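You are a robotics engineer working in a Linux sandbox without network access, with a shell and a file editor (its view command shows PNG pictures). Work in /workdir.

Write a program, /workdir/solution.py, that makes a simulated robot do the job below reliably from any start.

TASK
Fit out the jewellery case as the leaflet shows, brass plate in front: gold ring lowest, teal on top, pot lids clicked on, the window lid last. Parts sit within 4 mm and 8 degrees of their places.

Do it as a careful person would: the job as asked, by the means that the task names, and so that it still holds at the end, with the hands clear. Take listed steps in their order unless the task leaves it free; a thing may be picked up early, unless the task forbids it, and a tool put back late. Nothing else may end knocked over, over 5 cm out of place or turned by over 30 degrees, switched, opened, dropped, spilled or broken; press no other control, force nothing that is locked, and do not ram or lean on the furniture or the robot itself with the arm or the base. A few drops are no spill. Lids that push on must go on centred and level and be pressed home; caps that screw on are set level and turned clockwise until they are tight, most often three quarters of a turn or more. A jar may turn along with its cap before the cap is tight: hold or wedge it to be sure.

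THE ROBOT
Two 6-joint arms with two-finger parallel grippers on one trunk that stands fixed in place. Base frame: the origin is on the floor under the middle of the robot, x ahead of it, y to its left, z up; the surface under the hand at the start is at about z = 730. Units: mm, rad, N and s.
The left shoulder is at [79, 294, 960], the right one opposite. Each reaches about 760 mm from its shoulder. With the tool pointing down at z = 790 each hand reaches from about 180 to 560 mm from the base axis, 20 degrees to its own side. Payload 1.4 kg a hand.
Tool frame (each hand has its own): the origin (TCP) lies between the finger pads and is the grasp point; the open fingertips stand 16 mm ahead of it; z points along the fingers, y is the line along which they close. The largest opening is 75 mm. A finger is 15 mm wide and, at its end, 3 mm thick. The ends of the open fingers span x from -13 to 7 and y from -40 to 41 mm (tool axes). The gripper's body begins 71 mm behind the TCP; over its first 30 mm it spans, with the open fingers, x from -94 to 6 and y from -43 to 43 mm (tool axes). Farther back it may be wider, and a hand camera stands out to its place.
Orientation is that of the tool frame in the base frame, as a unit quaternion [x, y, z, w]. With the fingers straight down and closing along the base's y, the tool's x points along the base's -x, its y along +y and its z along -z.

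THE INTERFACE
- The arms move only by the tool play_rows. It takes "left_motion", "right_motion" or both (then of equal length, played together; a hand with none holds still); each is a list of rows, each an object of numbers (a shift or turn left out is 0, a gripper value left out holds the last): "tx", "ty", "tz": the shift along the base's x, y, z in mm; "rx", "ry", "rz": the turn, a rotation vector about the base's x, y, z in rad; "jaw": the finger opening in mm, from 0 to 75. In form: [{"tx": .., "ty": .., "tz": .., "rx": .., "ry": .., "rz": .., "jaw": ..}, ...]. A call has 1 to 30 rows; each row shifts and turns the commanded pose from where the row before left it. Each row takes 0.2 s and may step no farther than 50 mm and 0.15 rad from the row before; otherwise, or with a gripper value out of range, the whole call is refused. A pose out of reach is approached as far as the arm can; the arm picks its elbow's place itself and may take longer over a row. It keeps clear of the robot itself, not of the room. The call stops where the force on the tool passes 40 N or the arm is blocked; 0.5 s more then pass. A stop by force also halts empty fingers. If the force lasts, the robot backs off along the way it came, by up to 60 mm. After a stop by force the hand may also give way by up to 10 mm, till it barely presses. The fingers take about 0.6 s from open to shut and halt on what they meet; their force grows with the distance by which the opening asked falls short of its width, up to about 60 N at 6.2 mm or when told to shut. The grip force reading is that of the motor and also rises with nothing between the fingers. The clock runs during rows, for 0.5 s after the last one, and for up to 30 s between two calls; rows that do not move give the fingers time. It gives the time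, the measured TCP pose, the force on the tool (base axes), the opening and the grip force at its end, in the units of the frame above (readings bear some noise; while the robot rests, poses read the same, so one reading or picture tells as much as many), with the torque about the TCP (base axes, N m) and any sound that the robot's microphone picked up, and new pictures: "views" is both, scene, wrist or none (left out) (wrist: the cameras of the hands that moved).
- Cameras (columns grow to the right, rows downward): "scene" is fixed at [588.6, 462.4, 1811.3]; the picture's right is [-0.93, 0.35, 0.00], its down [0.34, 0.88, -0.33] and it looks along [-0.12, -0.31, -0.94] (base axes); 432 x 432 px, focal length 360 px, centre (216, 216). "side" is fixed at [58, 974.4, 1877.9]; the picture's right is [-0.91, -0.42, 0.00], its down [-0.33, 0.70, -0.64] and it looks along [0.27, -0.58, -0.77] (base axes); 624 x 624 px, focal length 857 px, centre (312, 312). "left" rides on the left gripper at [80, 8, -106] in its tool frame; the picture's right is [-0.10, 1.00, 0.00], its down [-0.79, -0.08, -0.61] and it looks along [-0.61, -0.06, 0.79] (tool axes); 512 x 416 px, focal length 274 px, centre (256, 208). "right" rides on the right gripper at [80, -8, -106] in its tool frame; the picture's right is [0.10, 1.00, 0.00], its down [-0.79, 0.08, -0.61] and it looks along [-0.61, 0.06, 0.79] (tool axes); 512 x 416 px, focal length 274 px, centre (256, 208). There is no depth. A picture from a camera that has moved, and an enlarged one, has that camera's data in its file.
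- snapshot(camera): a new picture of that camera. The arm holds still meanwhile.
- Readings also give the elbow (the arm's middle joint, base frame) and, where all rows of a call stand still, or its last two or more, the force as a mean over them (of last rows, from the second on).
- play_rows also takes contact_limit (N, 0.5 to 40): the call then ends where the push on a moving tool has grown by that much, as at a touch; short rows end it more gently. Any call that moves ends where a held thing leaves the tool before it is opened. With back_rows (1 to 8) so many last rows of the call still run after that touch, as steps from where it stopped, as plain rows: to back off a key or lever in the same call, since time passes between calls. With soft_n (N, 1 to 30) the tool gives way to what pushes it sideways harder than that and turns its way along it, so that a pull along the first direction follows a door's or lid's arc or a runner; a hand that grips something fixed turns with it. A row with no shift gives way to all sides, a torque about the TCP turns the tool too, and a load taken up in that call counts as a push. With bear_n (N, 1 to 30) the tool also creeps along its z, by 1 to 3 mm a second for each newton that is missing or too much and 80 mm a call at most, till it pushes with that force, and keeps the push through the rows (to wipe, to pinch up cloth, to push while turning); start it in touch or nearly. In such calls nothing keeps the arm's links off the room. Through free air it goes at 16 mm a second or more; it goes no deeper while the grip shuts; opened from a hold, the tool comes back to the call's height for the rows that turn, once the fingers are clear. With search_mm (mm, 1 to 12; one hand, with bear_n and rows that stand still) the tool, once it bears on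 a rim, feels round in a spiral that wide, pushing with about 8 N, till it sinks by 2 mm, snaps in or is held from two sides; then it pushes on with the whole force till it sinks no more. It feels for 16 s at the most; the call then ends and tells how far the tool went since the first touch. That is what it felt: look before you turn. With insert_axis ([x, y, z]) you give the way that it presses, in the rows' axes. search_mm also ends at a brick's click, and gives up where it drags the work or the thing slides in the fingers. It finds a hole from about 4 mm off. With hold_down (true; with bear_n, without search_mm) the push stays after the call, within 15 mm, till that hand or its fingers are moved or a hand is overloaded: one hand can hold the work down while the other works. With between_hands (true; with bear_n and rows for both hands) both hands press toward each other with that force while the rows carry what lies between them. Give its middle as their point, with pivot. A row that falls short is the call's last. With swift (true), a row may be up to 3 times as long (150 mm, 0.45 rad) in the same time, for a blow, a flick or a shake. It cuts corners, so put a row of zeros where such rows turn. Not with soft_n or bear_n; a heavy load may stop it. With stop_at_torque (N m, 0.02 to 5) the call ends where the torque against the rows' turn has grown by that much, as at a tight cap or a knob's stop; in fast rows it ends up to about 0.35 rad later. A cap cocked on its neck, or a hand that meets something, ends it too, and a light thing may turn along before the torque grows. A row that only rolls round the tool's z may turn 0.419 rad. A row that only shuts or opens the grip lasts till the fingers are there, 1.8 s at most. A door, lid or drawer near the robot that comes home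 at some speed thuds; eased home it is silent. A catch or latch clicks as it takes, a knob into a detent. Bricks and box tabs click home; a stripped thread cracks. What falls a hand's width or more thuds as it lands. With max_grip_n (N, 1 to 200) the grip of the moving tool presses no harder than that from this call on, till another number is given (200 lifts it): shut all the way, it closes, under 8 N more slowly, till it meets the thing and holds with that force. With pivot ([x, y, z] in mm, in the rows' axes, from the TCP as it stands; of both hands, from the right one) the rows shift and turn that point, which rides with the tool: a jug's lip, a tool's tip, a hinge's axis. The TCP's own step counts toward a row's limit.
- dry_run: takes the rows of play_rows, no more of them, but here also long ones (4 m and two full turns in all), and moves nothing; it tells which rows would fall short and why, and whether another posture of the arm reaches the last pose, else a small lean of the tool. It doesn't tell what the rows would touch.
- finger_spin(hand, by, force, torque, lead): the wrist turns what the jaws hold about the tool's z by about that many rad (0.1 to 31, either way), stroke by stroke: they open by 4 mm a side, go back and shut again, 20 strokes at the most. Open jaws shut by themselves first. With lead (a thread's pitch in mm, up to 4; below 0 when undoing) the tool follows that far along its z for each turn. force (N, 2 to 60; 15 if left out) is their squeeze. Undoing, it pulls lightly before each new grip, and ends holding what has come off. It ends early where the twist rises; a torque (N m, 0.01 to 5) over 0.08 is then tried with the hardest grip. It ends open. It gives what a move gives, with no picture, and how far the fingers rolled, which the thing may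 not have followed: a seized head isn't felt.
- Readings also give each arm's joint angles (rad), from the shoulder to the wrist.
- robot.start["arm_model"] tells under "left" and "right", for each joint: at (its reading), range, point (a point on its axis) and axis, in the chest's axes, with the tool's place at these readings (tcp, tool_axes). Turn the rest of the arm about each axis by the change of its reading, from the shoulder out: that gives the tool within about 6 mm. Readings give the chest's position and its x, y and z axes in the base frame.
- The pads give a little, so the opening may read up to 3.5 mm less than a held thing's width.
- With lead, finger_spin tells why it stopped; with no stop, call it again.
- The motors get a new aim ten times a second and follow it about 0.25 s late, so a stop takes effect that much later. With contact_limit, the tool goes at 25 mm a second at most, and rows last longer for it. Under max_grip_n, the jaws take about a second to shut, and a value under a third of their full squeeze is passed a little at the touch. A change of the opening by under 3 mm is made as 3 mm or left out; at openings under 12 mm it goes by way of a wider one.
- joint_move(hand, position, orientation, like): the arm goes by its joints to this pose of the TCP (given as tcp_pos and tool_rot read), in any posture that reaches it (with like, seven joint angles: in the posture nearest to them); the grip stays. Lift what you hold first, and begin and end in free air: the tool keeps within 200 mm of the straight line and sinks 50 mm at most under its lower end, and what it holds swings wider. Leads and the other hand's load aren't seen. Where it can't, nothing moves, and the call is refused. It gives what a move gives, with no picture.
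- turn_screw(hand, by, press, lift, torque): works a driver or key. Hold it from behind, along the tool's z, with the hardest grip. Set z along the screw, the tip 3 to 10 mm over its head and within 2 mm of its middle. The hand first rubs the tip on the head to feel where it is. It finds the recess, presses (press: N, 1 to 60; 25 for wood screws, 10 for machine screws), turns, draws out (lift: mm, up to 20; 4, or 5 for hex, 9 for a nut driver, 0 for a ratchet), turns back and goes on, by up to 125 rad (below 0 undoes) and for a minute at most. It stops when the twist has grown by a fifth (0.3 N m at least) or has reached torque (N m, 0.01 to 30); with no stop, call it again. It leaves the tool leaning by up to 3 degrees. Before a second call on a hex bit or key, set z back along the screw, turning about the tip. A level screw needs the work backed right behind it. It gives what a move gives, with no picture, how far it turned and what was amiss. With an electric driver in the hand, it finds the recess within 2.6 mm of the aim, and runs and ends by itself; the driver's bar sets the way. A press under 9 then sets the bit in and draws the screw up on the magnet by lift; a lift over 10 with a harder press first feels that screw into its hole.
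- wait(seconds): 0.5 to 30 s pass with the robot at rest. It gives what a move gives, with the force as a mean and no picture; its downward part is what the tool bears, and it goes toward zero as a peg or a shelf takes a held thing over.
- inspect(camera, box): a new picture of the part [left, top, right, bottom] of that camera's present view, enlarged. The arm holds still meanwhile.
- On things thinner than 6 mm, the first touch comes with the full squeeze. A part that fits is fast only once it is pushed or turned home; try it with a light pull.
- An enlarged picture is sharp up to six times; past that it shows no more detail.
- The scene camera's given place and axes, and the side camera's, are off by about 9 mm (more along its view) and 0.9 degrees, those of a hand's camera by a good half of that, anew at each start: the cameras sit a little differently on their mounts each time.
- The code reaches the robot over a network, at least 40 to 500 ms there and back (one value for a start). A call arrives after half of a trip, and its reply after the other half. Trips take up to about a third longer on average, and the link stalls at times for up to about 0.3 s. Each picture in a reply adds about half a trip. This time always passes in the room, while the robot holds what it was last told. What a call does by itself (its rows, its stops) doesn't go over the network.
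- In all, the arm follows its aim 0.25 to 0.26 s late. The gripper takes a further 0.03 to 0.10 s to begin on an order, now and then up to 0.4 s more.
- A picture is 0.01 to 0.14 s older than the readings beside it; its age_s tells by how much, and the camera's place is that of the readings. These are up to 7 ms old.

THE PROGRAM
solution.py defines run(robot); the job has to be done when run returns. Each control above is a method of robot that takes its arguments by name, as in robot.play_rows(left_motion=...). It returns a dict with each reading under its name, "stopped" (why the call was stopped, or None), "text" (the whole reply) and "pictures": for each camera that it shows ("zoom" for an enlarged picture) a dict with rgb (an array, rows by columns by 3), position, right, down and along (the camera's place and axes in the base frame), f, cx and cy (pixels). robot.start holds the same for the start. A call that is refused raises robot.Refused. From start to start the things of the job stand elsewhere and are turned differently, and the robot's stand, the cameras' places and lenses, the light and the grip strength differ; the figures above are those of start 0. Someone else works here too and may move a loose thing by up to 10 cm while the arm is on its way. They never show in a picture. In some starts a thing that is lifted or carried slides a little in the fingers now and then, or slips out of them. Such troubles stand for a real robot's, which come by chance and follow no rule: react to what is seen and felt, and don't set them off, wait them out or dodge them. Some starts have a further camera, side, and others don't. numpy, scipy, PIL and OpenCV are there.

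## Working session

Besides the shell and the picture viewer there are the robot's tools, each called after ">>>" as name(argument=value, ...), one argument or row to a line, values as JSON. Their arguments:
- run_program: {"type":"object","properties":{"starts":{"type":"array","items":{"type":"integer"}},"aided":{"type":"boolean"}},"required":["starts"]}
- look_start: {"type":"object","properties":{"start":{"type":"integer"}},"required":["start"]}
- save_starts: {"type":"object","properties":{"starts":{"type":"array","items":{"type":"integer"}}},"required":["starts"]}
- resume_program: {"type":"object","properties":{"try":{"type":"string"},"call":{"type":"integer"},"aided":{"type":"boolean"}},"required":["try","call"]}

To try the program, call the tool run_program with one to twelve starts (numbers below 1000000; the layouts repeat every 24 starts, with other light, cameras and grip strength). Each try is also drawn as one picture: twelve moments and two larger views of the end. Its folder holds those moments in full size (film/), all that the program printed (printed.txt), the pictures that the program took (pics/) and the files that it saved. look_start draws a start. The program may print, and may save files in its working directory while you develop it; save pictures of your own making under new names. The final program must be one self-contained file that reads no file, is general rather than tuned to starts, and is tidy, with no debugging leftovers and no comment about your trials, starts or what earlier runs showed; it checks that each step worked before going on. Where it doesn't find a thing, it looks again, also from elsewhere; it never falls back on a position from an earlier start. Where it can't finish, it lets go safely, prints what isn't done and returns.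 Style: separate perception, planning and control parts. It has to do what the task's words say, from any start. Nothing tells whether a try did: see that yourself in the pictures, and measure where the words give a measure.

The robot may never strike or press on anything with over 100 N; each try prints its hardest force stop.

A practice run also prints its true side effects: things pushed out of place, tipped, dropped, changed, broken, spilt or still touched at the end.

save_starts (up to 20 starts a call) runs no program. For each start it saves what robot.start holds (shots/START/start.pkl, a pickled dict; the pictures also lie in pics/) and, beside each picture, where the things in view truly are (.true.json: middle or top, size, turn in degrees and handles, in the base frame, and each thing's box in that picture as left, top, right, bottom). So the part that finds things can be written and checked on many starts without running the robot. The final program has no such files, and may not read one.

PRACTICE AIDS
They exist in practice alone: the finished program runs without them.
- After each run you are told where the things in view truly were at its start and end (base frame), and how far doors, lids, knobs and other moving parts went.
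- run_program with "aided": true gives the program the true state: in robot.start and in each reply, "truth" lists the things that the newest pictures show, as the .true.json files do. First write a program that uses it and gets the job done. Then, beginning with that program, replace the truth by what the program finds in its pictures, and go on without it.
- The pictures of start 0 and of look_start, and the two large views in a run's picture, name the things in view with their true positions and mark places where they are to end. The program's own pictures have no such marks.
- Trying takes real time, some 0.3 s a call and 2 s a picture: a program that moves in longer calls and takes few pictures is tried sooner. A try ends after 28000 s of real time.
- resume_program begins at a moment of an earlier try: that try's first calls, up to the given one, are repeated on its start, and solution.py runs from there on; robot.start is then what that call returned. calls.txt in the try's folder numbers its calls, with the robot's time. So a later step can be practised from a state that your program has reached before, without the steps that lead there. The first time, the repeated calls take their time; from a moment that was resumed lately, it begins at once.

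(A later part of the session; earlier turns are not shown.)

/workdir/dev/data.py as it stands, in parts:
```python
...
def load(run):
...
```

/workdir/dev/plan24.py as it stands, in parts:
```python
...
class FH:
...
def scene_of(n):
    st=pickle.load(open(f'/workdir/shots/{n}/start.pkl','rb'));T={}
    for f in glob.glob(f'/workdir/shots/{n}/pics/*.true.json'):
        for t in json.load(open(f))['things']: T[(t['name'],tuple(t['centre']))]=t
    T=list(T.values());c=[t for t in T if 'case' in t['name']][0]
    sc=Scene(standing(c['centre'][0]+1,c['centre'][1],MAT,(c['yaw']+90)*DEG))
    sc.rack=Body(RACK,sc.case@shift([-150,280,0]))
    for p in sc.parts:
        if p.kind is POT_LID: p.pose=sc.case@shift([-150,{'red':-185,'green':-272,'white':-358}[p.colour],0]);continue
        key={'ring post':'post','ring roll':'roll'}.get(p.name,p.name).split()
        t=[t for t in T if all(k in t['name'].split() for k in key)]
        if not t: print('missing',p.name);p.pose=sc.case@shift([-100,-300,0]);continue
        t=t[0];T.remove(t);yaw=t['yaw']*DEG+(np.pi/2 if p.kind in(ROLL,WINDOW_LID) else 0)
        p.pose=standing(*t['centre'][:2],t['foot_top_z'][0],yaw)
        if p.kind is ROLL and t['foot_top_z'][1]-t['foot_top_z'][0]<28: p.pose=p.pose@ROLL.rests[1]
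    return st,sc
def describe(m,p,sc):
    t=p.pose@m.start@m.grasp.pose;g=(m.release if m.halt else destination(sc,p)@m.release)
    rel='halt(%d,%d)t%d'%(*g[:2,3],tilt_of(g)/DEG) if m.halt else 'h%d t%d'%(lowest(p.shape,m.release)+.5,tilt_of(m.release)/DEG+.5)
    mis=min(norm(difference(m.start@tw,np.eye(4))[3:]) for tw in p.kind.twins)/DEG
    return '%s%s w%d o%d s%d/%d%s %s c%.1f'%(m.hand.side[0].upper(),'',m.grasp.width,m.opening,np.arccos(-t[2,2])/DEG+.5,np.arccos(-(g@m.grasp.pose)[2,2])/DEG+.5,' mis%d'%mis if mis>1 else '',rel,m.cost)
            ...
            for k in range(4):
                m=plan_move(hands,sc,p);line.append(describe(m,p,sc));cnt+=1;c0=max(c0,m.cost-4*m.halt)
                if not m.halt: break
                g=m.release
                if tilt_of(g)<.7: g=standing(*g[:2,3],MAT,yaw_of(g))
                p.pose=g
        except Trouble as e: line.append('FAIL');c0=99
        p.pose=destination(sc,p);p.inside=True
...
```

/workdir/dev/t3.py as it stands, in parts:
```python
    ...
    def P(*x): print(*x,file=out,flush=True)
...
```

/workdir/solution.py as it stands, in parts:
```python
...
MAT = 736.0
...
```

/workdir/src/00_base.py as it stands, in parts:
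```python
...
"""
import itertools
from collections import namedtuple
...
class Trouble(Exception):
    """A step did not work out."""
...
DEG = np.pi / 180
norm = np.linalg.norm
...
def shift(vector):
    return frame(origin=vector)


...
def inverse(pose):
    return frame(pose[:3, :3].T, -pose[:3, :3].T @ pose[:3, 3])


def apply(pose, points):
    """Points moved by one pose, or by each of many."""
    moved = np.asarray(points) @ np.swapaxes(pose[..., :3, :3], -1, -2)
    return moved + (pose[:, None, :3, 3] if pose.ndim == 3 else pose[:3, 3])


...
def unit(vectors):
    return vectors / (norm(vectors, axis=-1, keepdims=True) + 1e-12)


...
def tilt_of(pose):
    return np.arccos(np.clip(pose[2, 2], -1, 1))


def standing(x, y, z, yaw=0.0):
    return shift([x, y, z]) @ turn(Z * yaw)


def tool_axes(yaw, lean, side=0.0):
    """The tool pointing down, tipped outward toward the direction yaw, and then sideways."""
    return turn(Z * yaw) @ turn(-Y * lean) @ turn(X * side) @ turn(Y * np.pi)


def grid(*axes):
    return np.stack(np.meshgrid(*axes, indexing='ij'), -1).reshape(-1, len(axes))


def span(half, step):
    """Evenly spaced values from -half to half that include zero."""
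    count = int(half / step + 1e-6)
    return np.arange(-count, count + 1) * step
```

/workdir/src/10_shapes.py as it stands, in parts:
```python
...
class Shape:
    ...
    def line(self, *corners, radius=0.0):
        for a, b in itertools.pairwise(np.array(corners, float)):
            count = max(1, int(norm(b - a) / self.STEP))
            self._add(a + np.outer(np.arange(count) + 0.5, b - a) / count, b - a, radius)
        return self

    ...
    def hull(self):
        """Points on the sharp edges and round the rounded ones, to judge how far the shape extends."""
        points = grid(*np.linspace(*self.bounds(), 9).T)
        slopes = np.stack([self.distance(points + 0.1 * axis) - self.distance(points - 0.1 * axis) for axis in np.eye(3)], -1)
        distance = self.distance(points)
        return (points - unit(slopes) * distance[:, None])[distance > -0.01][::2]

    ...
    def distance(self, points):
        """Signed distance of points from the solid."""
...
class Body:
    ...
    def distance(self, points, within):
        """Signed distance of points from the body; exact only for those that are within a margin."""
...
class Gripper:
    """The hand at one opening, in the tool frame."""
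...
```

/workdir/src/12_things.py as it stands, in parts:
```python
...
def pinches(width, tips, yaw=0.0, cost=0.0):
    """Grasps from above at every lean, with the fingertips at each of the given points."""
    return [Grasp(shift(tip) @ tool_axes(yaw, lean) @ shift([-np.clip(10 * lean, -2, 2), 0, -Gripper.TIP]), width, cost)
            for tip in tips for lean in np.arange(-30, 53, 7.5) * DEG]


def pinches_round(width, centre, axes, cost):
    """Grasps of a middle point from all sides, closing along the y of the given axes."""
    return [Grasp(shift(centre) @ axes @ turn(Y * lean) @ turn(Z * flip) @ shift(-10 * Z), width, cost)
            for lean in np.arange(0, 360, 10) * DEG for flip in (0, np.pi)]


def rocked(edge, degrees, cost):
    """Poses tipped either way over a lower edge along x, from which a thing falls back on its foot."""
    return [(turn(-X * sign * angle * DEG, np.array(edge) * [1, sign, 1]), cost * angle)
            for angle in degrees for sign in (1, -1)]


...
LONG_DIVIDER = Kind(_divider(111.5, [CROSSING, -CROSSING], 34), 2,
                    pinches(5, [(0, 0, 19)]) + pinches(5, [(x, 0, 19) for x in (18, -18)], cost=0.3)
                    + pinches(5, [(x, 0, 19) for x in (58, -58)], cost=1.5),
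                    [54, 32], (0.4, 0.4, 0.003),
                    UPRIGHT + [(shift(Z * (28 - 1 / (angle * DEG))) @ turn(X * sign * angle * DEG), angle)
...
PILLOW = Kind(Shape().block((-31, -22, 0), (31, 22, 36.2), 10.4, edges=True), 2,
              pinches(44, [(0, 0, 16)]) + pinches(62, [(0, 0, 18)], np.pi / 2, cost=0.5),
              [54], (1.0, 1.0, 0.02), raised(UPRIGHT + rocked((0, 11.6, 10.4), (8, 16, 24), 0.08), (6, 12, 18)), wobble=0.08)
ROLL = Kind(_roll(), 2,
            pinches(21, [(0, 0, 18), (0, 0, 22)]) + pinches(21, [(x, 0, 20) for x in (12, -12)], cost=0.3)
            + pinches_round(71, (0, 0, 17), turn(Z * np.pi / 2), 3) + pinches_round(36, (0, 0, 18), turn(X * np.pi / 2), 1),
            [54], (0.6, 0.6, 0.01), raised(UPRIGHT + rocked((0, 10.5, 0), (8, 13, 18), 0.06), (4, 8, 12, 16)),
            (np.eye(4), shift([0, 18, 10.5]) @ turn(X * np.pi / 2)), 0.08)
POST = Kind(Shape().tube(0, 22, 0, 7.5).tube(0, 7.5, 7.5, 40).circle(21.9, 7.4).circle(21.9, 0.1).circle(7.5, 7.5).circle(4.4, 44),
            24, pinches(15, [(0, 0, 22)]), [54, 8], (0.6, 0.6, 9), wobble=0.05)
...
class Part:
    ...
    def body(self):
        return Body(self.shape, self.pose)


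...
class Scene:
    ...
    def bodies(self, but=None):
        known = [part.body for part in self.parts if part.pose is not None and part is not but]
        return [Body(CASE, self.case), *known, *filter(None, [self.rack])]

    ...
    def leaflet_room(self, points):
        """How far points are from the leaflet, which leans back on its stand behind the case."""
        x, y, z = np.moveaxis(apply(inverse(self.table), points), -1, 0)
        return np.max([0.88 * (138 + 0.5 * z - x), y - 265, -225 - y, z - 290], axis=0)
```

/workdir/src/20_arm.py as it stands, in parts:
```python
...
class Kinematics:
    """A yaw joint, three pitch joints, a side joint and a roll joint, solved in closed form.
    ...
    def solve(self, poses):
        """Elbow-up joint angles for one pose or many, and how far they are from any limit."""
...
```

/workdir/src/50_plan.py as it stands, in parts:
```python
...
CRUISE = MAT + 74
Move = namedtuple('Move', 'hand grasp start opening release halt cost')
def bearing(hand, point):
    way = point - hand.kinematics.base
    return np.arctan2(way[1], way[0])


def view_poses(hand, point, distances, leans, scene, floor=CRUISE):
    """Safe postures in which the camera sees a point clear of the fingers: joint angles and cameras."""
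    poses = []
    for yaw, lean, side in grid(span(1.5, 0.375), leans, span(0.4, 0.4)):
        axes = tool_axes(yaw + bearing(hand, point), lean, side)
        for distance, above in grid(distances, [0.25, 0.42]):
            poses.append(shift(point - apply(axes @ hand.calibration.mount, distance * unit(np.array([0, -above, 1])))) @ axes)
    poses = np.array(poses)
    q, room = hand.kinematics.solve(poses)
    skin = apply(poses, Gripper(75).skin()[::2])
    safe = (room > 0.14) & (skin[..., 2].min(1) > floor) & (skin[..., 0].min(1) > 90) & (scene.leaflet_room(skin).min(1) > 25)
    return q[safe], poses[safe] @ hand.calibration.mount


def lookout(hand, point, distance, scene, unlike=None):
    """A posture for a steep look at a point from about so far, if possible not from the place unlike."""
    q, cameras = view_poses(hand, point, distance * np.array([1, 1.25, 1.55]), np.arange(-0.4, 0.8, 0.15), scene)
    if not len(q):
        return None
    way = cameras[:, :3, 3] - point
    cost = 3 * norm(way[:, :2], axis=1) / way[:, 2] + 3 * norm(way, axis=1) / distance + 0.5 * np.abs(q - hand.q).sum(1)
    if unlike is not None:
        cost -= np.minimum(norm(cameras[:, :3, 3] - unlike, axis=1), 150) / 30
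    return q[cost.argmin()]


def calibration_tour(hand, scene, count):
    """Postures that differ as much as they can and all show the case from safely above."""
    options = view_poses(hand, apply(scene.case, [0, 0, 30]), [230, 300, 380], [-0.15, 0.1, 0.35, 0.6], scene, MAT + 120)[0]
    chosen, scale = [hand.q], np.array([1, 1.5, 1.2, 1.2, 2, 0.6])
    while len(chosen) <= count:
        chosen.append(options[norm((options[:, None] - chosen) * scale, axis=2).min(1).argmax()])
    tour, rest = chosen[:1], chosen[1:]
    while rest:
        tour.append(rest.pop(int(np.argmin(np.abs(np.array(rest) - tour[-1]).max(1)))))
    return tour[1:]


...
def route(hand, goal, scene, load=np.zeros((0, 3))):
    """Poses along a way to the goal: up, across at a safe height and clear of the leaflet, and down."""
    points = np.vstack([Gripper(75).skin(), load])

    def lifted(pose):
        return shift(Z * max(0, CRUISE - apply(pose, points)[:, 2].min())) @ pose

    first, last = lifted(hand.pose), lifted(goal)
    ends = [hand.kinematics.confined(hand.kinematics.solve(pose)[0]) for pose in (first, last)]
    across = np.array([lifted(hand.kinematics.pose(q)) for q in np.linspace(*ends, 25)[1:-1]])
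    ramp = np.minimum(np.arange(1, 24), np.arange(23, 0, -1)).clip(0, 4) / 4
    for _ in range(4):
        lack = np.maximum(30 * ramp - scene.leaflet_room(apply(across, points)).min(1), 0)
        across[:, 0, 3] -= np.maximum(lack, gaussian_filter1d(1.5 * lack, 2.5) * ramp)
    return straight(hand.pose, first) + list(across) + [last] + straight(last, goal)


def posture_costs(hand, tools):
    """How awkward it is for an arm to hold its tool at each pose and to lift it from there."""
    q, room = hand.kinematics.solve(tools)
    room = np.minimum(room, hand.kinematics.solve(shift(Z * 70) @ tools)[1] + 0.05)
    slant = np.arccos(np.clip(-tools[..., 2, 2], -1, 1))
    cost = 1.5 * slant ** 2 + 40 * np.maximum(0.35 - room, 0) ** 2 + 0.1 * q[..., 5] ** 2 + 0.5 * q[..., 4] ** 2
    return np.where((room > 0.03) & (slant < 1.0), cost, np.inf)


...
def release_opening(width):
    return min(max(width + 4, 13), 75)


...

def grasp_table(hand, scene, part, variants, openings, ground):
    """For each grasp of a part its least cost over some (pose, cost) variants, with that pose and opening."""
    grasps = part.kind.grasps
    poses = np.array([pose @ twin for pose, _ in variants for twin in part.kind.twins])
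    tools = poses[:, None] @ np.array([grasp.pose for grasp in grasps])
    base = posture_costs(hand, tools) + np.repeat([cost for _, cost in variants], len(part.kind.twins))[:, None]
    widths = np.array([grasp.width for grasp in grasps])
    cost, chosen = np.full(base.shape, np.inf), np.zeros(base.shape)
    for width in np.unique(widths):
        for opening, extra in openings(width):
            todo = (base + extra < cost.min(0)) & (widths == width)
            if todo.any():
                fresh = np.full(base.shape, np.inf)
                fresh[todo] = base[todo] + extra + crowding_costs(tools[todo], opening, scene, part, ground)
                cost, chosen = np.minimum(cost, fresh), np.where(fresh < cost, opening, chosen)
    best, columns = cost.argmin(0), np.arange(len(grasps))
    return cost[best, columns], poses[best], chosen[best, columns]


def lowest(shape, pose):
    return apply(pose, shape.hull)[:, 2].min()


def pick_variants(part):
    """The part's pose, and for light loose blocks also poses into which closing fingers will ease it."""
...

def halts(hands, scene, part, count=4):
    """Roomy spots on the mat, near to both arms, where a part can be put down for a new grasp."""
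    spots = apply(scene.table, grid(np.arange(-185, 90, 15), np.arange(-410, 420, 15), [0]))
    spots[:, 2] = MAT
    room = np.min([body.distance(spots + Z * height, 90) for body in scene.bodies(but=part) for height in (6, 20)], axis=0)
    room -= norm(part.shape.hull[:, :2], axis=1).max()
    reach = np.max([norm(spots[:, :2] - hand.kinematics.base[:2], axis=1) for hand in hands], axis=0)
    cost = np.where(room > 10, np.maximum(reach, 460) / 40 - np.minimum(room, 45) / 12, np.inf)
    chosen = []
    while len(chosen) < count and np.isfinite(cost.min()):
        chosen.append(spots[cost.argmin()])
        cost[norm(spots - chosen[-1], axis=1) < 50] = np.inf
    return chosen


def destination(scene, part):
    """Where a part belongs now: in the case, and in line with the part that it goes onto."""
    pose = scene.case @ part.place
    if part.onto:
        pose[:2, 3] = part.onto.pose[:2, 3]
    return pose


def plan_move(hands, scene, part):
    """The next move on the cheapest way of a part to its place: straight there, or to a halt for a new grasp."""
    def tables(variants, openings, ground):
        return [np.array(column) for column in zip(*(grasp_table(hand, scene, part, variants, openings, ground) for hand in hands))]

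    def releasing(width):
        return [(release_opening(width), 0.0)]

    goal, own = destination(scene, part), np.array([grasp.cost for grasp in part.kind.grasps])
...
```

```bash
cd /workdir && df -h . | tail -1; grep -E "^(at|plain|touch|F |bear|after|limit|h[0-9])" runs/015_start0/out.txt | cut -c1-170 | head -34; head -8 runs/015_start0/calls.txt | cut -c1-200; python - <<'EOF'
import glob,json
for n in range(24):
    S=set()
    for f in glob.glob(f'/workdir/shots/{n}/pics/*.true.json'):
        for t in json.load(open(f))['things']:
            if t['tilt']>1: S.add((t['name'][-9:],t['tilt']))
    if S: print(n,S,end='; ')
EOF
```

```text
/dev/vda        252G  2.3G   79G   3% /
h0 err [ 3.4 -3.1  3.3 -3.8  2.8  7.0] [ 0.1  0.9  0.2 -1.7 -3.4 -4.0]
at d [-0.7  0.0 -0.2 -1.7 -0.8  6.3] lag [ -7.7  22.4 -22.5 -22.4 -17.5  -6.7] F [-5.0  1.4  2.7] [-0.2  1.4 -0.9] 135.3 None
plain 3 d [-1.0  0.1 -3.4 -1.3  2.6  6.3] lag [  1.5  20.9  14.0 -25.7  -1.9   7.8] F [-0.5  0.5  3.0] [-0.1  1.4  0.3] 137.1 None
plain 7 d [-1.3  0.1 -4.6 -1.3  2.9  6.3] lag [  1.6  29.5  15.0 -35.6  -2.1   7.9] F [-0.3  0.6  6.0] [-0.6  2.0  0.1] 138.8 None
plain 11 d [-1.3  0.1 -4.8 -1.3  2.4  6.3] lag [  1.5  40.9  16.5 -47.9  -2.0   7.8] F [-1.1  0.9  9.6] [-0.9  2.3  0.3] 140.6 None
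plain 15 d [-1.1  0.1 -5.3 -1.3  3.0  6.3] lag [  1.4  50.6  19.6 -61.2  -2.1   7.1] F [-2.1  0.8 12.5] [-0.5  2.5  0.2] 142.3 None
plain 19 d [-1.1  0.1 -5.7 -1.2  3.2  6.3] lag [  1.1  61.2  21.5 -73.9  -2.1   7.0] F [-2.3  0.8 15.9] [-0.8  2.4  0.5] 144.1 None
plain 23 d [-1.2  0.1 -6.1 -1.2  3.1  6.3] lag [  1.2  73.0  22.0 -85.9  -2.1   7.0] F [-3.4  0.6 19.3] [-0.1  2.6  0.3] 145.9 None
plain 27 d [-1.3  0.1 -6.3 -1.2  3.5  6.3] lag [  0.5  84.3  23.5 -99.2  -2.4   6.9] F [-3.8  0.7 21.7] [-0.5  3.3  0.4] 147.6 None
plain 31 d [-1.2  0.1 -6.5 -1.3  2.8  6.3] lag [   0.3   96.4   24.0 -110.9   -2.3    6.8] F [-4.8  0.7 24.2] [-0.6  3.2  0.4] 149.4 None
plain 35 d [-1.1  0.1 -7.2 -1.2  3.1  6.3] lag [   0.3  106.8   25.0 -122.5   -1.9    6.8] F [-6.2  1.2 27.9] [-0.8  3.1  0.5] 151.1 None
plain 39 d [-1.7  0.2 -8.0 -0.9  5.7  6.3] lag [   0.3  116.9   25.5 -135.8   -1.9    6.8] F [-7.0  1.3 30.9] [-0.6  2.9  0.5] 152.8 None
plain 43 d [ -2.6   0.3 -10.2  -0.2  11.4   6.3] lag [   0.2  122.0   26.8 -147.8   -1.5    6.7] F [-7.3  1.0 31.9] [-0.5  2.8  0.4] 154.6 None
h1 err [-2.4  4.6 -2.2  0.1 -0.0 -0.2] [ 0.1 -0.8 -0.9  0.2  2.5 -2.1]
touch d [-0.5 -0.0 -4.9 -0.6 -1.7 -0.1] lag [ -1.3  41.3  15.6 -43.3  -1.8   2.8] F [-1.7 -0.3  8.6] [-0.1  1.6  0.1] 161.2 None
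F 2 d [-0.6 -0.0 -5.1 -0.6 -1.4  0.1] lag [ -0.8  48.7  19.8 -42.1  -2.3   3.0] F [-0.6  0.2 11.7] [ 0.0  2.3  0.2] 163.2 None
F 5 d [-0.7 -0.0 -5.7 -0.5 -0.7  0.1] lag [ -1.0  58.7  26.1 -39.2  -2.3   2.9] F [  0.0   0.2  14.8] [-0.5  2.7  0.2] 165.1 None
F 10 d [-1.1  0.0 -6.3 -0.3  1.0  0.1] lag [ -1.1  76.6  36.8 -36.4  -3.3   2.9] F [-0.3 -0.2 18.5] [-0.1  2.5  0.2] 167.1 None
F 15 d [-1.3  0.0 -6.8 -0.3  1.4  0.6] lag [ -1.3  95.0  46.9 -32.5  -4.7   3.5] F [ 0.2 -0.1 22.6] [ 0.0  3.0  0.0] 169.1 None
F 20 d [-2.1  0.1 -7.8  0.0  4.5  0.6] lag [  0.3 111.8  57.0 -29.4  -4.6   3.5] F [-1.2  0.3 27.4] [-0.3  2.3  0.1] 171.0 None
F 25 d [ -5.8   0.6 -10.8   1.3  15.4   0.6] lag [ -1.2 125.1  61.6 -25.5  -6.0   3.1] F [ 0.9 -0.2 29.9] [-0.2  2.9  0.4] 173.0 None
h2 err [-0.8 -0.2  4.3 -4.6 -0.5 -2.3] [-0.5 -0.2 -0.8  0.0 -0.6  1.5]
at d [ 0.4  0.5  0.1  2.8 -2.6  0.6] lag [ -7.1  22.1 -19.2 -23.3 -13.9 -11.8] F [-5.9  1.4  2.2] [-0.3  1.2 -0.6] 180.8 None
h3 err [ 2.3 -0.0  3.0 -7.8  1.5  4.0] [ 0.8  0.6 -0.6 -1.1 -4.7 -1.9]
bear d [-0.4  0.2 -5.6  6.7  4.5  2.6] lag [ -4.5   3.2 -17.7 -13.3 -10.0  -7.8] F [-8.4  1.8 12.7] [-0.8  0.7 -0.5] 189.5 None
after d [-0.3  0.2 -5.7  6.9  5.9  2.6] lag [ -4.5   1.6 -15.5 -15.3  -9.9  -7.8] F [-8.8  1.8 14.8] [-1.0  0.6 -0.4] 191.0 None
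h4 err [ -1.6  40.6  33.5 -86.7  -2.4  -0.4] [  1.8  -0.3 -18.5   1.0 -12.7  -0.7]
h5 err [-1.7  0.5  0.6 -5.2  1.4 -1.9] [ 0.9 -0.9 -0.3 -2.1 -3.9 -0.1]
at d [ 0.1 -0.8 -0.0  5.1 -3.4  0.2] lag [ -1.7  23.4 -20.1 -22.7 -10.6  -7.4] F [-6.1  2.5  2.4] [-0.4  1.1 -1.0] 201.5 None
limit d [ 1.2 -0.7 -3.9  3.0 -4.6  1.7] lag [ -3.5  10.6 -19.5  -9.0 -12.5  -7.3] F [ 0.0  0.0  2.0] [ 0.2  0.2  0.4] 203.3 stopped in row 4 (left hand): the force on the
after d [ 1.2 -0.7 -3.9  3.0 -4.6  1.7] lag [ -3.5  10.6 -19.5  -9.0 -12.5  -7.3] F [-0.4  0.2  1.5] [-0.5 -0.5 -0.1] 204.8 None
h6 err [  1.2 -12.9  19.4   8.1  10.0   9.8] [ -7.8  -0.1  -0.3  -6.5  15.4 -10.4]
at d [-0.5  0.2  0.6  0.2  2.1  0.2] lag [ -6.8  24.1 -17.6 -30.2 -17.0 -11.2] F [-5.1  0.8  3.1] [-0.3  1.1 -0.6] 210.7 None
h7 err [-0.8  3.4 -5.5  3.1 -2.5 -0.2] [ 0.9  0.1  0.1  2.5  0.8 -0.1]
1 4.8 s play_rows
2 7.5 s play_rows
3 13.9 s play_rows
4 18.5 s play_rows
5 23.1 s play_rows
6 29.7 s play_rows
7 34.2 s play_rows
8 41.5 s play_rows
1 {('ring roll', 6), ('ch pillow', 9)}; 2 {('ring roll', 9)}; 3 {('ch pillow', 9)}; 4 {('ring roll', 6), ('ch pillow', 9)}; 5 {('ch pillow', 8)}; 6 {('ch pillow', 8), ('ring roll', 9)}; 8 {('ring roll', 6)}; 9 {('ring roll', 7)}; 10 {('ch pillow', 7)}; 11 {('ch pillow', 8)}; 12 {('ring roll', 8)}; 13 {('ring roll', 90), ('ring post', 17), ('ring roll', 10)}; 15 {('ring roll', 5), ('ring roll', 90)}; 17 {('ch pillow', 9)}; 19 {('ring roll', 10)}; 20 {('ch pillow', 9)}; 21 {('ring roll', 5)}; 23 {('ring roll', 8)}; 
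```

```bash
cd /workdir && python - <<'EOF'
p='src/50_plan.py';s=open(p).read()
a=s.index('def view_poses(');b=s.index('def calibration_tour(')
s=s[:a]+'''def view_poses(hand, point, distances, leans, scene, floor=CRUISE):
    """Safe postures in which the camera sees a point clear of the fingers: joint angles and cameras."""
    axes = np.array([tool_axes(yaw + bearing(hand, point), lean, side) for yaw, lean, side in grid(span(1.5, 0.375), leans, span(0.4, 0.4))])
    ahead = np.array([distance * unit(np.array([0, -above, 1])) for distance, above in grid(distances, [0.25, 0.42])])
    poses = np.repeat(axes, len(ahead), axis=0)
    poses[:, :3, 3] = point - apply(axes @ hand.calibration.mount, ahead).reshape(-1, 3)
    q, room = hand.kinematics.solve(poses)
    poses, q = poses[room > 0.14], q[room > 0.14]
    skin = apply(poses, Gripper(75).skin()[::2])
    safe = (skin[..., 2].min(1) > floor) & (skin[..., 0].min(1) > 90) & (scene.leaflet_room(skin).min(1) > 25)
    return q[safe], poses[safe] @ hand.calibration.mount


def sight(cameras, spots):
    """How well each camera shows each spot beyond its fingers, and the direction in which it sees it."""
    way = spots - cameras[:, None, :3, 3]
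    x, y, z = np.moveaxis(way @ cameras[:, :3, :3], -1, 0)
    framed = (np.abs(x) < 0.8 * z) & (y > -0.66 * z) & (y < -0.16 * z)
    return framed * np.abs(unit(way)[..., 2]) ** 1.5 * np.minimum(300 / norm(way, axis=-1), 1.3), unit(way)


def lookout(hand, scene, spots, known=(), floor=CRUISE + 10):
    """The posture that adds most to what the known views show of some spots, and how much it adds."""
    options = [view_poses(hand, spot, [220, 290, 370, 460], np.arange(-0.45, 0.8, 0.2), scene, floor) for spot in spots[::len(spots) // 9 + 1]]
    q, cameras = map(np.concatenate, zip(*options))
    if not len(q):
        return None, 0.0
    gain, directions = sight(cameras, spots)
    for view in known:
        quality, direction = sight(view.camera[None], spots)
        alike = np.exp(-(norm(directions - direction, axis=-1) / 0.35) ** 2)
        gain *= 1 - np.minimum(quality / 0.6, 1) * (0.6 + 0.4 * alike)
    gain = gain.mean(1) / (1 + 0.04 * np.abs(q - hand.q).sum(1))
    return q[gain.argmax()], gain.max()


'''+s[b:]
a=s.index('def grasp_table(');b=s.index('def lowest(')
t=s[a:b].replace('def grasp_table(hand, scene, part, variants,','def grasp_table(hand, scene, part, grasps, variants,').replace('    grasps = part.kind.grasps\n','')
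s=s[:a]+t+s[b:]
a=s.index('def halts(');b=s.index('def destination(')
s=s[:a]+'''def halts(hands, scene, part):
    """Roomy spots on the mat where a part can be put down for a new grasp: handy for both arms, or for one."""
    spots = apply(scene.table, grid(np.arange(-185, 90, 15), np.arange(-410, 420, 15), [0]))
    spots[:, 2] = MAT
    room = np.min([body.distance(spots + Z * height, 90) for body in scene.bodies(but=part) for height in (6, 20)], axis=0)
    room -= norm(part.shape.hull[:, :2], axis=1).max()
    reaches = [norm(spots[:, :2] - hand.kinematics.base[:2], axis=1) for hand in hands]
    chosen = []
    for reach in [np.maximum(*reaches)] * 3 + reaches:
        cost = np.where(room > 8, np.abs(reach - 420) / 30 - np.minimum(room, 35) / 15, np.inf)
        if np.isfinite(cost.min()):
            chosen.append(spots[cost.argmin()])
            room[norm(spots - chosen[-1], axis=1) < 50] = 0
    return chosen


'''+s[b:]
a=s.index('def plan_move(')
s=s[:a]+'''def plan_move(hands, scene, part, holder=None):
    """The next move on the cheapest way of a part to its place: straight there, or to a halt for a new grasp.

    If a hand holds the part already, the move goes on from the grip that it has.
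    """
    def tables(variants, openings, ground):
        return [np.array(column) for column in zip(*(grasp_table(hand, scene, part, grasps, variants, openings, ground) for hand in hands))]

    def releasing(width):
        return [(release_opening(width), 0.0)]

    grasps = part.kind.grasps + ([holder.grasp] if holder else [])
    goal, own = destination(scene, part), np.array([grasp.cost for grasp in grasps])
    pick, starts, openings = tables(pick_variants(part), pick_openings, lowest(part.shape, part.pose))
    if holder:
        pick[:] = np.inf
        pick[hands.index(holder), -1] = 0
    onward, releases, _ = tables([(goal @ pose, cost) for pose, cost in part.kind.releases], releasing, MAT)
    halting = np.zeros(onward.shape, bool)
    if (pick + own + onward).min() > onward.min() + 4.5:
        rests = part.kind.rests if part.kind is ROLL and tilt_of(part.pose) > 0.5 else part.kind.rests[:1]
        tipped = UPRIGHT + (rocked((0, 10.5, 0), (12, 20), 0.1) if len(rests) > 1 else [])
        stops = []
        for spot, rest in itertools.product(halts(hands, scene, part), rests):
            upright = tilt_of(rest) < 0.1
            for yaw in [0] if part.kind.round else np.arange(0, 180 if upright else 360, 30) * DEG:
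                pose = standing(*spot, yaw) @ rest
                put = tables([(pose @ change, cost) for change, cost in (tipped if upright else UPRIGHT)], releasing, MAT)
                stops.append((put, tables([(pose, 0.0)], pick_openings, MAT)[0]))
        for _ in rests:
            known = onward.copy()
            for (put, poses, _), again in stops:
                via = put + 3 + (again + own + known).min()
                better = via < onward
                onward[better], releases[better], halting[better] = via[better], poses[better], True
    total = pick + own + onward
    best = np.unravel_index(total.argmin(), total.shape)
    if not np.isfinite(total[best]):
        raise Trouble(f'no arm can take the {part.name} and bring it to its place')
    return Move(hands[best[0]], grasps[best[1]], inverse(part.pose) @ starts[best], openings[best],
                releases[best] if halting[best] else inverse(goal) @ releases[best], halting[best], total[best])
'''
open(p,'w').write(s)
EOF
(timeout 560 python dev/plan24.py 13 15 1 5 17 19 > tmp/p1.txt &  timeout 560 python dev/plan24.py 2 3 4 6 9 22 > tmp/p2.txt; wait); cat tmp/p1.txt tmp/p2.txt
```

```text
13 [594. 123.] 25 moves 43s
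   ring roll: R w36 o56 s30/30 halt(513,-272)t89 c15.5 | R w71 o75 s30/48 halt(405,216)t12 c10.6 | L w21 o41 s23/26 h0 t13 c1.7
   ring roll: R w21 o41 s38/38 mis8 halt(405,216)t0 c14.5 | L w21 o41 s30/30 h16 t0 c7.4
15 [497. 216.] 20 moves 32s

1 [545.  30.] 20 moves 18s

5 [595. 130.] 22 moves 20s
   ring roll: FAIL
   ring roll: R w21 o41 s53/53 mis20 halt(410,245)t0 c17.9 | L w21 o41 s30/30 h16 t0 c7.4
17 [595.  88.] 21 moves 15s
   pillow: FAIL
19 [605. 118.] 24 moves 20s
   ring roll: R w21 o41 s53/53 mis8 halt(450,263)t0 c15.9 | L w21 o41 s30/30 h16 t0 c7.7
2 [546. 220.] 19 moves 10s

3 [495.  68.] 20 moves 22s

4 [545.  80.] 21 moves 18s

6 [545.  80.] 22 moves 24s

9 [395. 130.] 20 moves 29s

22 [594. 125.] 22 moves 14s
   ring roll: R w21 o41 s40/38 mis14 halt(407,221)t0 c17.3 | L w21 o41 s30/30 h16 t0 c7.4
```

```bash
cd /workdir && cat > dev/v4.py <<'EOF'
exec(open('/workdir/dev/plan24.py').read().split("if __name__")[0])
st,sc=scene_of(5);k=Kinematics(st,'right');print(k.base,k.links,(k.limits/DEG))
for lean in range(0,91,10):
    r=np.arange(300,900);P=np.array([shift(k.base*[1,1,0]+[x,0,748])@tool_axes(0,lean*DEG)@shift(-10*Z) for x in r]);q,room=k.solve(P)
    ok=room>0.03;sk=apply(P[0],Gripper(75).skin())
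    print(lean,r[ok].max() if ok.any() else None,'cam z',round(sk[:,2].min()-731))
for n in (5,17,19,22):
    st,sc=scene_of(n)
    print(n,[(p.name,round(norm(p.pose[:2,3]-k.base[:2]))) for p in sc.parts if p.kind in(ROLL,PILLOW)])
st,sc=scene_of(17);hands=[FH(st,s) for s in('left','right')]
for p in sc.parts[:3]: p.pose=destination(sc,p);p.inside=True
p=sc.parts[3]
for h in hands:
    print(grasp_table(h,sc,p,p.kind.grasps,pick_variants(p),pick_openings,731)[0])
    print(grasp_table(h,sc,p,p.kind.grasps,[(destination(sc,p)@a,c) for a,c in p.kind.releases],lambda w:[(w+4,0)],736)[0])
EOF
python dev/v4.py
```

```text
[  60. -300.  960.] [[ 20.    0.    0. ]
 [ -0.1  -0.  264. ]
 [-60.   -0.  245. ]
 [  0.   -0.   74. ]
 [ 43.9   0.  166.4]] [[-148.  -88.    2.  -88.  -88. -118.]
 [ 173.  118.  175.   88.   88.  118.]]
0 487 cam z 11
10 531 cam z 10
20 575 cam z 9
30 619 cam z 9
40 660 cam z 9
50 696 cam z 9
60 725 cam z -15
70 746 cam z -39
80 756 cam z -62
90 754 cam z -83
5 [('pillow', 645), ('ring roll', 715), ('ring roll', 376), ('ring roll', 617)]
17 [('pillow', 675), ('ring roll', 323), ('ring roll', 577), ('ring roll', 599)]
19 [('pillow', 569), ('ring roll', 638), ('ring roll', 460), ('ring roll', 680)]
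22 [('pillow', 401), ('ring roll', 640), ('ring roll', 355), ('ring roll', 665)]
[inf inf inf inf inf inf inf inf inf inf inf inf inf inf inf inf inf inf inf inf inf inf inf inf]
[ inf  8.7  8.5  8.8  inf  inf  inf 12.   7.4  7.7  8.2  8.4  inf  inf  inf  inf  inf  inf  inf  inf  inf  inf  inf  inf]
[inf inf inf inf inf inf inf inf inf inf inf inf inf inf inf inf inf inf inf inf inf inf inf inf]
[ inf  inf  inf  inf  inf  inf  inf  inf  8.5  7.7 10.9  inf  inf  inf  inf  inf  inf  inf  inf  inf  inf  inf  inf  inf]
```

>>> look_start(
  start=5,
)

```text
time: 0.0
left_tcp_pos: [308.9, 125.4, 964.3]
left_tool_rot: [0.006, 1.0, -0.011, 0.003]
left_force: [-0.4, -0.1, -0.9]
left_ft_torque: [0.0, 0.01, 0.0]
left_finger_gap: 74.9
left_gripper_force: 0.1
left_joint angles: [0.531, 0.25, 0.0, 1.606, 1.271, 1.555, 0.518]
left_elbow: [134.1, 256.8, 1215.9]
right_tcp_pos: [256.0, -468.7, 960.7]
right_tool_rot: [0.006, 1.0, 0.004, -0.006]
right_force: [0.3, 0.5, 0.0]
right_ft_torque: [-0.01, 0.0, -0.03]
right_finger_gap: 74.9
right_gripper_force: 0.0
right_joint angles: [-0.614, 0.099, 0.0, 1.799, 1.258, 1.569, -0.602]
right_elbow: [97.9, -327.1, 1223.1]
chest position: [-0.2, -0.1, 959.9]
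chest axes: [[1.0, -0.0004, 0.0], [0.0004, 1.0, 0.0], [0.0, 0.0, 1.0]]
pictures: runs/016_start5/pics/000_scene.png, runs/016_start5/pics/000_right.png, runs/016_start5/pics/000_left.png, runs/016_start5/pics/000_side.png
```

View /workdir/runs/016_start5/pics/000_side.png

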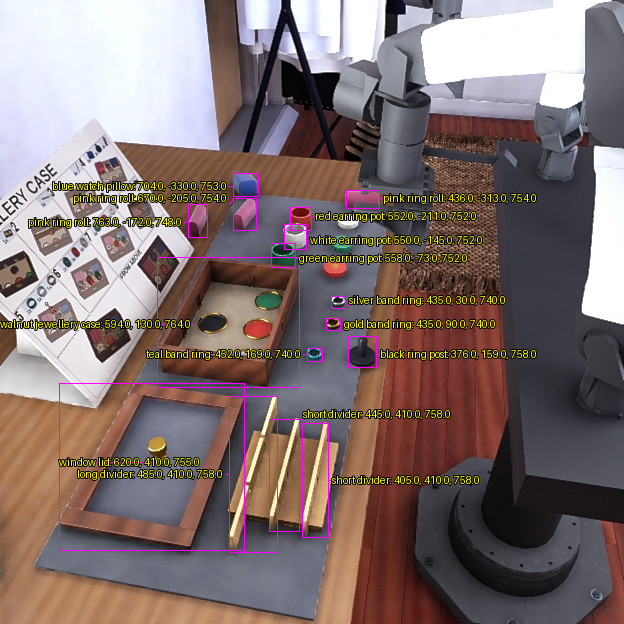

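```bash
cd /workdir && python - <<'EOF'
p='src/12_things.py';s=open(p).read()
s=s.replace("np.arange(-30, 53, 7.5) * DEG]","np.r_[np.arange(-30, 46, 7.5), 50, 55, 60] * DEG]")
s=s.replace("pinches(44, [(0, 0, 16)]) + pinches(62, [(0, 0, 18)], np.pi / 2, cost=0.5),",
 "pinches(44, [(0, 0, 16)]) + pinches(62, [(0, 0, 18)], np.pi / 2, cost=0.5)\n              + pinches(44, [(-8, 0, 21)], cost=2) + pinches(62, [(0, -3, 21)], np.pi / 2, cost=2.5),")
s=s.replace("""cost=0.3)
            + pinches_round(71""","""cost=0.3)
            + pinches(21, [(-20, 0, 21)], cost=1.5) + pinches(71, [(0, -2, 23), (0, -2, 27)], np.pi / 2, cost=4)
            + pinches_round(71""")
open(p,'w').write(s)
p='src/50_plan.py';s=open(p).read()
s=s.replace("(slant < 1.0)","(slant < 1.1)")
s=s.replace('''def plan_move(hands, scene, part, holder=None):''','''def order_by_reach(hands, scene):
    """Within the leaflet's step for the soft parts and the post, take the near ones first: they are in the way of the far."""
    slots = [k for k, part in enumerate(scene.parts) if part.kind in (POST, PILLOW, ROLL)]
    places = [part.place for part in scene.parts if part.kind is ROLL]
    ordered = sorted((scene.parts[k] for k in slots), key=lambda part: min(norm(part.pose[:3, 3] - hand.kinematics.base) for hand in hands))
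    for k, part in zip(slots, ordered):
        scene.parts[k], part.place = part, places.pop(0) if part.kind is ROLL else part.place


def find_blocker(hands, scene, part):
    """The loose part without which an arm could take this one, if there is any."""
    loose = [other for other in scene.parts if other is not part and not other.inside and other.kind.radius < 50 and other.pose is not None]
    loose.sort(key=lambda other: norm(other.pose[:3, 3] - part.pose[:3, 3]))
    trial = copy.copy(scene)
    for count, other in enumerate(loose[:5], 1):
        trial.parts = [each for each in scene.parts if each not in loose[:count]]
        if plan_move(hands, trial, part):
            return other
    return None


def plan_move(hands, scene, part, holder=None, aside=False):''')
s=s.replace('''    If a hand holds the part already, the move goes on from the grip that it has.
''','''    If a hand holds the part already, the move goes on from the grip that it has. A part that is only to be
    put aside goes to a halt. Gives None where there is no way.
''')
s=s.replace('''    if (pick + own + onward).min() > onward.min() + 4.5:
''','''    if not np.isfinite(pick.min()):
        return None
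    if aside or (pick + own + onward).min() > onward.min() + 4.5:
''')
s=s.replace('''        for _ in rests:
            known = onward.copy()
            for (put, poses, _), again in stops:
                via = put + 3 + (again + own + known).min()
''','''        for _ in rests:
            known = np.zeros(onward.shape) if aside else onward.copy()
            onward[aside] = np.inf
            for (put, poses, _), again in stops:
                via = put + 3 + (again + own + known).min()
''')
s=s.replace("        raise Trouble(f'no arm can take the {part.name} and bring it to its place')\n","        return None\n")
open(p,'w').write(s)
p='src/00_base.py';s=open(p).read()
s=s.replace("import itertools","import copy\nimport itertools")
open(p,'w').write(s)
p='dev/plan24.py';s=open(p).read()
s=s.replace("    for p in sc.parts:\n        line=[];c0=0","    order_by_reach(hands,sc)\n    for p in sc.parts:\n        line=[];c0=0")
s=s.replace("m=plan_move(hands,sc,p);line","""m=plan_move(hands,sc,p)
                while not m:
                    b=find_blocker(hands,sc,p)
                    if not b: raise Trouble()
                    mb=plan_move(hands,sc,b,aside=True);line.append('ASIDE '+b.name+' '+describe(mb,b,sc));b.pose=mb.release;c0=50;m=plan_move(hands,sc,p)
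                line""")
s=s.replace("range(4):","range(5):").replace("c0>9.5","c0>11")
open(p,'w').write(s)
EOF
(timeout 1500 python dev/plan24.py 5 17 19 22 13 1 2 3 4 6 7 8 > tmp/p1.txt 2>&1 &  timeout 1500 python dev/plan24.py 9 10 11 12 14 15 16 18 20 21 23 0 > tmp/p2.txt 2>&1 ; wait); cat tmp/p1.txt tmp/p2.txt | grep -v '^$'
```

```text
5 [595. 130.] 24 moves 38s
   ring roll: R w71 o75 s55/55 halt(410,245)t0 c19.7 | L w21 o41 s30/30 h16 t0 c7.3
17 [595.  88.] 22 moves 32s
   pillow: ASIDE white pot R w44 o64 s15/15 halt(485,-318)t0 c3.2 | R w62 o75 s50/50 mis10 halt(413,194)t0 c17.0 | L w44 o64 s30/38 h18 t24 c7.8
19 [605. 118.] 24 moves 40s
   ring roll: R w21 o41 s55/55 mis10 halt(465,188)t0 c16.1 | L w21 o41 s30/30 h16 t0 c7.8
22 [594. 125.] 22 moves 23s
   ring roll: R w21 o41 s40/38 mis14 halt(407,221)t0 c17.0 | L w21 o41 s30/30 h16 t0 c7.4
13 [594. 123.] 25 moves 59s
   ring roll: R w36 o56 s30/30 halt(513,-272)t89 c15.5 | R w71 o75 s30/48 halt(405,216)t12 c10.6 | L w21 o41 s23/26 h0 t13 c1.7
1 [545.  30.] 20 moves 29s
2 [546. 220.] 19 moves 16s
3 [495.  68.] 20 moves 46s
4 [545.  80.] 21 moves 33s
6 [545.  80.] 22 moves 38s
7 [439. 168.] 20 moves 57s
8 [487.  78.] 20 moves 47s
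9 [395. 130.] 20 moves 47s
10 [548.  97.] 19 moves 16s
11 [437. 227.] 19 moves 32s
12 [495. 130.] 20 moves 39s
14 [495. 130.] 20 moves 33s
15 [497. 216.] 20 moves 51s
16 [445.  68.] 20 moves 50s
18 [496. 224.] 20 moves 38s
20 [545. 180.] 20 moves 28s
   ring roll: R w21 o41 s50/50 mis20 halt(360,280)t0 c16.3 | L w21 o41 s15/15 h16 t0 c6.0
21 [444. 108.] 19 moves 36s
23 [539. 176.] 21 moves 38s
0 [540. 170.] 21 moves 43s
```

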